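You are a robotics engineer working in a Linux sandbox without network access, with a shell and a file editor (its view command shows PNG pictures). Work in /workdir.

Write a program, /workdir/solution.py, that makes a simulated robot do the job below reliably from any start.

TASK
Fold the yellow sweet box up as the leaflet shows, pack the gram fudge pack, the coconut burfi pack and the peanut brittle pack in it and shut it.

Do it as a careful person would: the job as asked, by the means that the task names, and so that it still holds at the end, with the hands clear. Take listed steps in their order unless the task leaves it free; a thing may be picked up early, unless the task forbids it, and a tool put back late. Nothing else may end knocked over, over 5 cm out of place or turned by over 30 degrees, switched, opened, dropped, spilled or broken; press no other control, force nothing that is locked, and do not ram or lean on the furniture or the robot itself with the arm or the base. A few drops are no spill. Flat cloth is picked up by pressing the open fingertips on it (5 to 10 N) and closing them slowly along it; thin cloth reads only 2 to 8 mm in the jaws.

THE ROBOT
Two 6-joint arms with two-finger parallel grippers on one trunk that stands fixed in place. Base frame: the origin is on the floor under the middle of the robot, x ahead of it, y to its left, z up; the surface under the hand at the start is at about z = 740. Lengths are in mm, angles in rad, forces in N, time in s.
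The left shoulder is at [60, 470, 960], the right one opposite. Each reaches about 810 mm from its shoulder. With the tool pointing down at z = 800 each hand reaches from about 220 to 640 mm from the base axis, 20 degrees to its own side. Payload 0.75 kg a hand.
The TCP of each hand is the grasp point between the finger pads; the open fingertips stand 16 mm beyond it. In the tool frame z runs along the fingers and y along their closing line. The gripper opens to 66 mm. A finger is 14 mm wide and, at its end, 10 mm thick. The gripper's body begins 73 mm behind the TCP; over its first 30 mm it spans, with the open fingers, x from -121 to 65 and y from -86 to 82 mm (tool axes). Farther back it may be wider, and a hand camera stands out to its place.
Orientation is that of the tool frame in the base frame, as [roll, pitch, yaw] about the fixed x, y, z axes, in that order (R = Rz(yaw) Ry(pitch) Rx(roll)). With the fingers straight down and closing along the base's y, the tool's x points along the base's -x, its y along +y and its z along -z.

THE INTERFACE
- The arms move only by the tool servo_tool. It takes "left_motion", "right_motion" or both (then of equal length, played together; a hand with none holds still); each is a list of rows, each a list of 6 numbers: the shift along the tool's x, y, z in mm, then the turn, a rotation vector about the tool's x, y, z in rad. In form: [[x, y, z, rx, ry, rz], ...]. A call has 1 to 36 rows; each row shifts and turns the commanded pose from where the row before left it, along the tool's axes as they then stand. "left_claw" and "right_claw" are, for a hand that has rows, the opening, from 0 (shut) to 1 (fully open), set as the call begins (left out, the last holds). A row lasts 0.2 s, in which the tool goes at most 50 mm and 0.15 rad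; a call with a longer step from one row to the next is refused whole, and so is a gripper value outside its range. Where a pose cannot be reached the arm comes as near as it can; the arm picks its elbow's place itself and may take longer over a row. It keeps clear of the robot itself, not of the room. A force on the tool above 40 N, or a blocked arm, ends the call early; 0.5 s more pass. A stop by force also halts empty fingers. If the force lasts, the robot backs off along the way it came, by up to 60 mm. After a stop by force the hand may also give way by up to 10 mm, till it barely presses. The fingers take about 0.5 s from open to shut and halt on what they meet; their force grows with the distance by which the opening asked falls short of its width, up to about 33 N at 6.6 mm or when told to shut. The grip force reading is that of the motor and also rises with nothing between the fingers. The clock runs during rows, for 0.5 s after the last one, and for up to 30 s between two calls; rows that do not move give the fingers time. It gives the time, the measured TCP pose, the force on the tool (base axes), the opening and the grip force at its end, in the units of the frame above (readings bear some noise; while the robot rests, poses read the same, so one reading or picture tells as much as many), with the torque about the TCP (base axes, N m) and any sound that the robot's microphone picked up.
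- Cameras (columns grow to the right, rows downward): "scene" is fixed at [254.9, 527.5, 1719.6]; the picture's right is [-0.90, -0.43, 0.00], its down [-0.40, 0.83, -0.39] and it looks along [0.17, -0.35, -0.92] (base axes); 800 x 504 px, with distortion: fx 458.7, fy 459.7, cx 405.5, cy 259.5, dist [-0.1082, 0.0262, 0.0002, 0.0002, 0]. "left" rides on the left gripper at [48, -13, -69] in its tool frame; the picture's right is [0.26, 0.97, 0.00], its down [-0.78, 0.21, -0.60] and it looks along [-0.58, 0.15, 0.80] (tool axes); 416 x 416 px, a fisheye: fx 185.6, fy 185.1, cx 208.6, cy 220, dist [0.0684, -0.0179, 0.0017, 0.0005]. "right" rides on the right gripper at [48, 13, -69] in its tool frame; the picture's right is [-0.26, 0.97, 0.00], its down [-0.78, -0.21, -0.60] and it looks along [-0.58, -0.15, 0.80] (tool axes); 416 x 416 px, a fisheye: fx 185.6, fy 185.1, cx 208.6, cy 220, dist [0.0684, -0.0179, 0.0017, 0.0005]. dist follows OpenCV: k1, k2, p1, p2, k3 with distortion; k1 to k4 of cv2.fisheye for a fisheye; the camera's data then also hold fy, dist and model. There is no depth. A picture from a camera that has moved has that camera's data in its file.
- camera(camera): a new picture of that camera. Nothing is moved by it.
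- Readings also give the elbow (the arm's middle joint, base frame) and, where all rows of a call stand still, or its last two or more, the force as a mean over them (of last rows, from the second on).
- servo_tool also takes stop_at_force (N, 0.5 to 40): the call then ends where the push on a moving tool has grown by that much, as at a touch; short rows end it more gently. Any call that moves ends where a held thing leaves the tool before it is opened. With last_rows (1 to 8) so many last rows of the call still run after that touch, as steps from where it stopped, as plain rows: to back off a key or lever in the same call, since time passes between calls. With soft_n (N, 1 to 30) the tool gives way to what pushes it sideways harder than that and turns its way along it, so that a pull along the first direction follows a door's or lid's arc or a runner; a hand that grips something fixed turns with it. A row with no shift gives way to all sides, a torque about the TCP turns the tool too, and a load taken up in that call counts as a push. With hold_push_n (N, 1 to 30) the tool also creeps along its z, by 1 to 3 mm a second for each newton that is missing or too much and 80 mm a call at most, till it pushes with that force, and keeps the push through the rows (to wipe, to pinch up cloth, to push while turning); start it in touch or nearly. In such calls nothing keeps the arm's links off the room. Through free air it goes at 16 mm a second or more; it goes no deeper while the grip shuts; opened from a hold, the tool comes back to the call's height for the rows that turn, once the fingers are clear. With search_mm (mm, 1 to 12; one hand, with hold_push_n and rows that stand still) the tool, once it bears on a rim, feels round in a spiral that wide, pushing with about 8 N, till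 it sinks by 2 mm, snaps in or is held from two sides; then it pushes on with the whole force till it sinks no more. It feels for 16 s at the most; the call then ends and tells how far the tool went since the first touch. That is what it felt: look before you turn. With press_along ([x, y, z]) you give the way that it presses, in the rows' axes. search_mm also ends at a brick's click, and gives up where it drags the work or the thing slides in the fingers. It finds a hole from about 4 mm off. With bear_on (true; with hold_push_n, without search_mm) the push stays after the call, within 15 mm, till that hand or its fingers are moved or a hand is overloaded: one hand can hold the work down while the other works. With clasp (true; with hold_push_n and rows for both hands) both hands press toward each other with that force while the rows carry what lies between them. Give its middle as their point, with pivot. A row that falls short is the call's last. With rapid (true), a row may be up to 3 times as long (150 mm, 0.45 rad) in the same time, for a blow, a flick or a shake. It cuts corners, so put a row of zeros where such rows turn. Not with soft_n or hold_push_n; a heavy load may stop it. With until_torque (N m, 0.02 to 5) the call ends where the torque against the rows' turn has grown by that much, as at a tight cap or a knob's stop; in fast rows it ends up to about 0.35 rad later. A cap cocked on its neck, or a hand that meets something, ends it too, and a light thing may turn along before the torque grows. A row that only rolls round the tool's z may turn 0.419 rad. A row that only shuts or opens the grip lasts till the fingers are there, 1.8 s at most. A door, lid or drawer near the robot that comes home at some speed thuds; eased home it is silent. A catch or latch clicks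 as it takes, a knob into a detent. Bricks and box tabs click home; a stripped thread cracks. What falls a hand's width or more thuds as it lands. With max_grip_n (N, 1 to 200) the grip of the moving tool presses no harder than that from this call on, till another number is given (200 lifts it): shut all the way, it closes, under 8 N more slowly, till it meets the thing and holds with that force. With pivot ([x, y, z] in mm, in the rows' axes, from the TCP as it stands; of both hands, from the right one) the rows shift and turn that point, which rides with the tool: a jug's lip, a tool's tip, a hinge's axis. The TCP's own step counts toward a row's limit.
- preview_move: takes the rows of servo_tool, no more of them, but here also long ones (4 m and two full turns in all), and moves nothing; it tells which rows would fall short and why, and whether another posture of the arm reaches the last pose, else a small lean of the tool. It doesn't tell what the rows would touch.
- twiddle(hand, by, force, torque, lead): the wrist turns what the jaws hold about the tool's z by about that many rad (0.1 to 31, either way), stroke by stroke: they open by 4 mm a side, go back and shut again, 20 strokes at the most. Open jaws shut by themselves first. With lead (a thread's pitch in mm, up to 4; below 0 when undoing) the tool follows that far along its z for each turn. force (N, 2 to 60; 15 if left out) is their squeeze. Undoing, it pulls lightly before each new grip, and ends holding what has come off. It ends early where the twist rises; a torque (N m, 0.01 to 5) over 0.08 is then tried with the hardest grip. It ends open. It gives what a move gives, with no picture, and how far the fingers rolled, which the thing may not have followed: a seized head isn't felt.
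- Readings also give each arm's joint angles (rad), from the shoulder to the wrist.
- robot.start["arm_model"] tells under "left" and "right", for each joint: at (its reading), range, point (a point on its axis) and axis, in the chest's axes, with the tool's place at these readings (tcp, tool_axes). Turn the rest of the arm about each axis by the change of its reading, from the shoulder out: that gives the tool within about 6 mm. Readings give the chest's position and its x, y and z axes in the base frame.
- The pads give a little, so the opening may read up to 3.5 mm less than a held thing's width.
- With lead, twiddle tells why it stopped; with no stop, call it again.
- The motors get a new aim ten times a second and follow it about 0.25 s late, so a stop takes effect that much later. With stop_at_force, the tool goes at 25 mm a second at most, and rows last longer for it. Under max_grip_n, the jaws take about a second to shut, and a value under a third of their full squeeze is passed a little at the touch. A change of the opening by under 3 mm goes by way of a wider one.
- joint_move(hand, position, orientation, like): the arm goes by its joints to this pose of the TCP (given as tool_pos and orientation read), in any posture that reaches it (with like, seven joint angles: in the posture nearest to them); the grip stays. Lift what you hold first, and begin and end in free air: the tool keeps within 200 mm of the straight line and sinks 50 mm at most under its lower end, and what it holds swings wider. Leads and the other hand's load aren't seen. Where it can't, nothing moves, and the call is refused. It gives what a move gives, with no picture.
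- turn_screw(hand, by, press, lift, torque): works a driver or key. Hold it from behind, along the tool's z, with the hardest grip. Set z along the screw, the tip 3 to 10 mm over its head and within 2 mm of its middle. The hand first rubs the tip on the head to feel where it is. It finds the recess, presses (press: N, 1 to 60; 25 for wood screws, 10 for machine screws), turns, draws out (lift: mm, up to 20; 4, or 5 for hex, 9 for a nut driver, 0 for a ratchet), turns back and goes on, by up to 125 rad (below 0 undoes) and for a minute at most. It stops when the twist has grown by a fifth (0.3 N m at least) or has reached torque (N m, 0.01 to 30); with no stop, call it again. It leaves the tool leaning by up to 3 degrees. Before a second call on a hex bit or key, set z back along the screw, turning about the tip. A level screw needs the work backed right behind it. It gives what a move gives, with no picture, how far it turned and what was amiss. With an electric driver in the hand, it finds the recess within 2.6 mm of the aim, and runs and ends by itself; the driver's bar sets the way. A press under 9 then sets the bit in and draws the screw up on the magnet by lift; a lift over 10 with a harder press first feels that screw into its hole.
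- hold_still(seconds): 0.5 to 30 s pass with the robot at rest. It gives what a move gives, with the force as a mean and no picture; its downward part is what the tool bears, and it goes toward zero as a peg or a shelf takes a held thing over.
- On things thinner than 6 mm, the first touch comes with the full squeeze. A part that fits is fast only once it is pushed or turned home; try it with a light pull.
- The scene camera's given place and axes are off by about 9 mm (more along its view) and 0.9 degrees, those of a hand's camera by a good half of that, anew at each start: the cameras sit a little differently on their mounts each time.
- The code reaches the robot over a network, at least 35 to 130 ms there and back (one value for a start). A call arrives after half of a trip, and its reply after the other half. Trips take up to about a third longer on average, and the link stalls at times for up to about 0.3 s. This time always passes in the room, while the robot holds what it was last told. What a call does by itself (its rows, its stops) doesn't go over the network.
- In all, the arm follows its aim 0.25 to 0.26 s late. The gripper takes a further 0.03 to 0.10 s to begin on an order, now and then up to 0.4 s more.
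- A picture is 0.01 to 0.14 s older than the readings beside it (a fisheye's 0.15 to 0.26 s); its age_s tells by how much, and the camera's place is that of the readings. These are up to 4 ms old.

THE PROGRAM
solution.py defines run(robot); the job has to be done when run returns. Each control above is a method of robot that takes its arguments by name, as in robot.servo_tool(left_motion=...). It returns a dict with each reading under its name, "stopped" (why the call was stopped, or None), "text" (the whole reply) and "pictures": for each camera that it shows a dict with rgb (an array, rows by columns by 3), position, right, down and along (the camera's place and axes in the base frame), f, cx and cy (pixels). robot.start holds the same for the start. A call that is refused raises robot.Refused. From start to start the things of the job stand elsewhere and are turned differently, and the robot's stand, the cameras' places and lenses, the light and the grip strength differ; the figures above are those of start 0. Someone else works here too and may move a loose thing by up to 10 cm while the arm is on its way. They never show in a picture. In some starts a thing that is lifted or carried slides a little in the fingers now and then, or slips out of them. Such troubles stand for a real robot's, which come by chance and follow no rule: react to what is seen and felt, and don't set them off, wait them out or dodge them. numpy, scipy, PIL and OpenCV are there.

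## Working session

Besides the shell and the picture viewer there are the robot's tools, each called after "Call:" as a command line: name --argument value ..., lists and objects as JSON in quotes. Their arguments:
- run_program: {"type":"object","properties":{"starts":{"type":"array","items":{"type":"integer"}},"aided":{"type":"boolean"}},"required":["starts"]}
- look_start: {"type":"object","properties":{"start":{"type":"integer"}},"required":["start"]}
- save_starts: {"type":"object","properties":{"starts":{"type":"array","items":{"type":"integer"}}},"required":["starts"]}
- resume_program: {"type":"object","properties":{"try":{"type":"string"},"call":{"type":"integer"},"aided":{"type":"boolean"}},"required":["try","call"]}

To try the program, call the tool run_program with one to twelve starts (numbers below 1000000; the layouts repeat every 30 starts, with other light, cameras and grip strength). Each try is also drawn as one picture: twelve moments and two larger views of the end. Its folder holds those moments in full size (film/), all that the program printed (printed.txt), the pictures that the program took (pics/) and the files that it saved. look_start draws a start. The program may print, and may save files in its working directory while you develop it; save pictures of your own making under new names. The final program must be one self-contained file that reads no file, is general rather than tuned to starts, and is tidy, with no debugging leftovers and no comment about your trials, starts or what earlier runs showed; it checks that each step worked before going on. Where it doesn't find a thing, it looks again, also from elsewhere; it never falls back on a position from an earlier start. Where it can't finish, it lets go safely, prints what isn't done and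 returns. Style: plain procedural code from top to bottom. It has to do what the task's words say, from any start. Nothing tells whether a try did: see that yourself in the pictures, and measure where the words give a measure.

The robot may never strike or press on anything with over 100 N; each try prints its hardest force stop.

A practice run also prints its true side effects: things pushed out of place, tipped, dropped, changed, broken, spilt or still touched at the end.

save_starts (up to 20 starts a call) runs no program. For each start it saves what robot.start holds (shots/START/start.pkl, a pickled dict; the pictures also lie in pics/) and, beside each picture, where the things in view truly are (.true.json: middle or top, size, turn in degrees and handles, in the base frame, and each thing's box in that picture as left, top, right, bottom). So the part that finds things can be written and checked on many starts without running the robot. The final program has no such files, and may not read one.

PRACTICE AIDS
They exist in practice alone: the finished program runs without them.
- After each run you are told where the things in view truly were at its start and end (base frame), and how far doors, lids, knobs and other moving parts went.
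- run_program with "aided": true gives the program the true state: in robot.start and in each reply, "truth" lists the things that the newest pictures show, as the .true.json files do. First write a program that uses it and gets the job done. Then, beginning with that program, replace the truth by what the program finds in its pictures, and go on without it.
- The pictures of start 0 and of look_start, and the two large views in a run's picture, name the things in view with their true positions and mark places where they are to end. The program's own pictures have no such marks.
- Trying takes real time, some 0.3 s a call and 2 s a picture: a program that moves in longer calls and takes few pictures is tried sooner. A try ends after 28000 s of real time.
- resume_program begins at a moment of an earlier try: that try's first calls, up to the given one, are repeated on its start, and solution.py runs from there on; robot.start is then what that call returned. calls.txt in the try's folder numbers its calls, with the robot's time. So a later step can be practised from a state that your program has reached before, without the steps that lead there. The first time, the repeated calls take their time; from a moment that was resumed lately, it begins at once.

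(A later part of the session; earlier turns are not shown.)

```bash
cd /workdir && grep -n "crease_up\|lift_edge" runs/042_start0/trace.txt | head -12 | sed 's/  */ /g' | cut -c1-250; grep -n "hold_corner" runs/059_start0/trace.txt | sed 's/  */ /g' | cut -c1-200;  grep -n "bend_tuck" runs/059_start0/trace.txt | sed 's/  */ /g' | cut -c1-240; awk '{print $2}' runs/059_start0/calls.txt | tail -1; grep -c "" runs/059_start0/calls.txt; grep -h "STOP\|SHORT" runs/04*/log.txt runs/05*/log.txt | cut -c1-200
```

```text
4:198 l raise_front_wall>crease_up>lift_edge>set_down>swing 8 tip [ 83.5 -148.2 58.4] miss [-2.3 1. -1.9] F [-3.8 -2.2 3.6] g 0.2 bw=85 lbe=-36? lfe=1 llw=-8? lid=-1 rbe=-38 rfe=1 | box [434, 316, 741] yaw -85 tilt 0
5:199 l raise_front_wall>crease_up>lift_edge>set_down>move 3 tip [ 85.8 -148.7 5.9] miss [-0.1 0.5 -0.4] F [2.2 1.4 4.7] g 0.2 bw=85 lbe=-36? lfe=1 llw=-8? lid=-1 rbe=-38 rfe=1 | box [434, 316, 741] yaw -85 tilt 0
6:200 l raise_front_wall>crease_up>lift_edge>set_down>move 2 tip [ 85.1 -148.2 0.4] miss [-0.8 0. 0.1] F [-4.1 -1.9 12.9] g 0.2 bw=85 lbe=-36? lfe=1 llw=-8? lid=-1? rbe=-38 rfe=1 | box [433, 316, 741] yaw -85 tilt 0
7:201 l raise_front_wall>crease_up>lift_edge>set_down>press 2 tip [ 84.1 -148.1 0.4] miss [-0.8 0. 0.1] F [-0.3 0.5 18.8] g 0.2 bw=85 lbe=-36? lfe=1 llw=-8? lid=-1? rbe=-38 rfe=1 | box [433, 315, 741] yaw -85 tilt 0
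8:202 l raise_front_wall>crease_up>lift_edge>press 2 tip [ 84.6 -145.8 0.5] miss [-0.4 2.2 0.2] F [ 0.9 -10.1 10.5] g 0.2 bw=85 lbe=-36? lfe=1 llw=-8? lid=-1? rbe=-38 rfe=1 | box [433, 315, 741] yaw -85 tilt 0
9:203 l raise_front_wall>crease_up>lift_edge>move 4 tip [ 84.5 -142.4 0.3] miss [-0.4 -1.4 0. ] F [ -6.3 -19.5 13.1] g 0.2 bw=85 lbe=-36? lfe=1 llw=-8? lid=-1? rbe=-38 rfe=1 | box [434, 315, 741] yaw -85 tilt 0
10:204 l raise_front_wall>crease_up>lift_edge>move 25 tip [ 87.8 -116.1 56.1] miss [-5.7 12.2 2.3] F [-0.7 -1.3 -6.5] g 0.2 bw=85 fw=13 lbe=-36? lfe=1 llw=-8? lid=-1 rbe=-38 rfe=1 | box [453, 316, 741] yaw -89 tilt 0
11:206 l raise_front_wall>crease_up>move 5 tip [ 96.8 -169.7 55.9] miss [0.3 1. 0.6] F [ 6. 6.8 -4. ] g 0.2 bw=85 fw=13 lbe=-36? lfe=1 llw=-8? lid=-1 rbe=-38 rfe=1 | box [453, 316, 741] yaw -89 tilt 0
12:207 l raise_front_wall>crease_up>move 4 tip [ 96.6 -170.7 145.8] miss [0.2 0. 0.5] F [ 0. 0.7 -6.7] g 0.2 bw=85 fw=13 lbe=-36? lfe=1 llw=-8? lid=-1 rbe=-38 rfe=1 | box [453, 316, 741] yaw -89 tilt 0
41:259 l lift_flap>crease_up>lift_edge>set_down>swing 17 tip [-257. -13. 57.9] miss [ 4.6 -2.8 -2.7] F [0.3 2.2 4. ] g 0.0 bw=135? fw=80? lbe=-83? lfe=90 llw=4 lid=1? rbe=-37 rfe=-14 riw=1 rwt=-1 tf=-1? | box [421, 314, 741] yaw -81 tilt 0
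42:260 l lift_flap>crease_up>lift_edge>set_down>move 3 tip [-256.8 -13.8 4.6] miss [ 4.6 -3.7 -2. ] F [0.5 2. 3.5] g 0.0 bw=135? fw=80? lbe=-83? lfe=90 llw=4? lid=1? rbe=-37 rfe=-14 riw=1 rwt=-1 tf=-1? | box [421, 314, 741] yaw -81 tilt 0
43:261 l lift_flap>crease_up>lift_edge>set_down>settle>move 1 tip [-261.9 -13.8 3.7] miss [-0.3 -3.7 -2.9] F [ 0.9 -7.9 2.5] g 0.0 bw=135? fw=80? lbe=-83? lfe=90 llw=4? lid=1? rbe=-37 rfe=-14 riw=1 rwt=-1 tf=-1? | box [421, 314, 741] yaw -81 tilt 0
39:456 r hold_corner>set_down>swing 20 tip [-95.2 -52.3 110.7] miss [-0.3 -0.2 4.3] F [-14.7 3.4 4.8] g 65.7 bw=90.6 fw=89.8 llw=92.4 lid=-3.1 | box [361, 213, 741] yaw 65 tilt 0
40:457 r hold_corner>set_down>move 3 tip [-56.2 -21.5 88.4] miss [1.1 1.3 6.4] F [-16.9 2.7 6.1] g 65.7 bw=90.6 fw=89.8 llw=92.4 lid=-3.1 | box [361, 213, 741] yaw 65 tilt 0
41:458 r hold_corner>set_down>settle>move 1 tip [-55.4 -22.6 85.6] miss [1.9 0.4 3.6] F [ 5.1 -0.8 2.4] g 65.7 bw=90.6 fw=89.8 llw=92.4 lid=-3.1 | box [361, 213, 741] yaw 65 tilt 0
42:459 r hold_corner>set_down>settle>move 1 tip [-56.9 -23.9 81.9] miss [ 0.4 -0.9 -0.1] F [ 4.7 -1.6 3.2] g 65.7 bw=90.6 fw=89.8 llw=92.4 lid=-3.1 | box [361, 213, 741] yaw 65 tilt 0
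43:460 r hold_corner>set_down>settle>move 1 tip [-58.4 -23.3 79.4] miss [-1. -0.5 -2.5] F [-12.1 2.5 5. ] g 65.7 bw=90.6 fw=89.8 llw=92.4 lid=-3.1 | box [361, 213, 741] yaw 65 tilt 0
44:461 r hold_corner>set_down>move 2 tip [-57.9 -23.6 79.1] miss [-0.6 -0.8 3.1] F [-7. 2.1 5.7] g 65.7 bw=90.6 fw=89.8 llw=92.4 lid=-3.1 | box [361, 213, 741] yaw 65 tilt 0
45:462 r hold_corner>set_down>press 6 tip [-61.2 -23.8 78.2] miss [-4.2 0.8 3.4] F [12.7 -0.8 31.3] g 65.5 bw=90.6 fw=89.8 llw=92.4 lid=-3.1 | box [359, 213, 746] yaw 65 tilt 3
285:782 l bend_tuck>move 6 tip [-108.1 -62.3 299.9] miss [ 1.8 -2.4 -0.1] F [ 0.8 1.7 -5. ] g 65.9 bw=91.0 fw=90.8 llw=91.7 lid=-2.7 rlw=76.5 | box [398, 345, 741] yaw -66 tilt 0
286:783 l bend_tuck>swing 29 tip [ 2.6 62. 285. ] miss [ 2.6 -4. -2.3] F [-7.9 -8.3 -4.5] g 46.0 bw=91.0 fw=90.8 llw=91.7 lid=-2.7 rlw=76.5 | box [398, 345, 741] yaw -66 tilt 0
287:784 l bend_tuck>settle>move 1 tip [ 1.5 64.3 285.7] miss [ 1.5 -1.7 -1.6] F [-3.9 -4.9 -2.7] g 46.0 bw=91.0 fw=90.8 llw=91.7 lid=-2.7 rlw=76.5 | box [398, 345, 741] yaw -66 tilt 0
288:785 l bend_tuck>settle>move 1 tip [ -0.6 65.9 290. ] miss [-0.7 -0.2 2.7] F [ 2. 1.4 -3.5] g 46.0 bw=91.0 fw=90.8 llw=91.7 lid=-2.7 rlw=76.5 | box [398, 345, 741] yaw -66 tilt 0
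289:786 l bend_tuck>settle>move 1 tip [ 0.7 68.2 289.3] miss [0.6 1.9 2. ] F [-0.4 -1.1 3.1] g 46.0 bw=91.0 fw=90.8 llw=91.7 lid=-2.7 rlw=76.5 | box [398, 345, 741] yaw -66 tilt 0
290:787 l bend_tuck>move 7 tip [ 1.3 67.5 233.8] miss [1.2 2.9 1.5] F [0.2 1. 3.9] g 46.0 bw=91.0 fw=90.8 llw=91.7 lid=-2.7 rlw=76.5 | box [398, 345, 741] yaw -66 tilt 0
291:788 l bend_tuck>set_grip>move 3 tip [ 1.6 66.5 233. ] miss [1.5 2. 0.7] F [0.8 0.8 7.4] g 1.6 bw=90.9 fw=90.8 llw=91.7 lid=-3.3 rlw=76.5 | box [398, 345, 741] yaw -66 tilt 0
292:789 l bend_tuck>move 22 tip [ 2.9 -15.8 184.1] miss [ 4.5 1. -0.2] F [-3.3 -2.4 4.6] g 1.5 bw=90.9 fw=90.8 llw=91.7 lid=13.4 rlw=76.5 tf=86.7 | box [437, 361, 744] yaw -65 tilt 2
293:791 l bend_tuck>move 17 tip [ 2.9 -5.9 218.4] miss [2.4 0.8 3.2] F [ 1.5 -0.2 -0.3] g 1.5 bw=91.1 fw=90.8 llw=91.7 lid=9.4 rlw=76.5 tf=43.5 | box [432, 361, 744] yaw -64 tilt 3
294:792 l bend_tuck>set_grip>move 3 tip [ 4.4 -6.2 219.6] miss [3.8 0.5 4.5] F [ 0.5 -0. -4.3] g 46.1 bw=91.0 fw=90.8 llw=91.7 lid=3.1 rlw=76.5 tf=44.1 | box [432, 361, 741] yaw -64 tilt 0
295:793 l bend_tuck>move 4 tip [ 3. -80.7 268. ] miss [5. 0.8 2.9] F [ 0.2 0.4 -6.2] g 46.1 bw=91.0 fw=90.8 llw=91.7 lid=3.1 rlw=76.5 tf=44.1 | box [432, 361, 741] yaw -64 tilt 0
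296:794 l bend_tuck>stand_by>swing 34 tip [-108.5 -96.3 171.4] miss [ 4. -2.6 1.4] F [5.4 6.1 0.4] g 66.2 bw=91.0 fw=90.8 llw=91.7 lid=3.1 rlw=76.5 tf=44.1 | box [432, 361, 741] yaw -64 tilt 0
1423.4
832
  STOP 286 stopped in row 2 (left hand): the force on the tool passed its limit at 52 N (the readings roll_side:940>move:275
  STOP 303 stopped in row 1 (left hand): the held thing left the tool; the commanded pose is now the  roll_side:936>move:275
  STOP 307 stopped in row 1 (left hand): the held thing left the tool; the commanded pose is now the  roll_side:936>move:275
  STOP 331 stopped in row 2 (left hand): the held thing left the tool; the commanded pose is now the  roll_side:945>move:275
  STOP 333 stopped in row 2 (left hand): the held thing left the tool; the commanded pose is now the  roll_side:945>move:275
  STOP 395 stopped in row 2 (left hand): the force on the tool passed its limit at 45 N (the readings roll_side:966>move:275
  STOP 345 stopped in row 3 (right hand): the force on the tool passed its limit at 40 N (the reading observe:1061>look_round:744>swing:320
  STOP 361 stopped in row 2 (left hand): the held thing left the tool; the commanded pose is now the  roll_side:972>move:275
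  STOP 365 stopped in row 2 (left hand): the held thing left the tool; the commanded pose is now the  roll_side:972>move:275
  STOP 370 stopped in row 2 (left hand): the held thing left the tool; the commanded pose is now the  roll_side:972>move:275
  STOP 375 stopped in row 1 (left hand): the held thing left the tool; the commanded pose is now the  roll_side:972>move:275
  STOP 371 stopped in row 2 (left hand): the held thing left the tool; the commanded pose is now the  roll_side:972>move:275
  STOP 399 stopped in row 3 (left hand): the force on the tool passed its limit at 53 N (the readings move:275
  STOP 369 stopped in row 2 (left hand): the held thing left the tool; the commanded pose is now the  roll_side:973>move:276
  STOP 370 stopped in row 6 (left hand): the held thing left the tool; the commanded pose is now the  roll_side:973>move:276>press:291
  STOP 539 stopped in row 2 (left hand): the force on the tool passed its limit at 45 N (the readings roll_side:981>move:284
```

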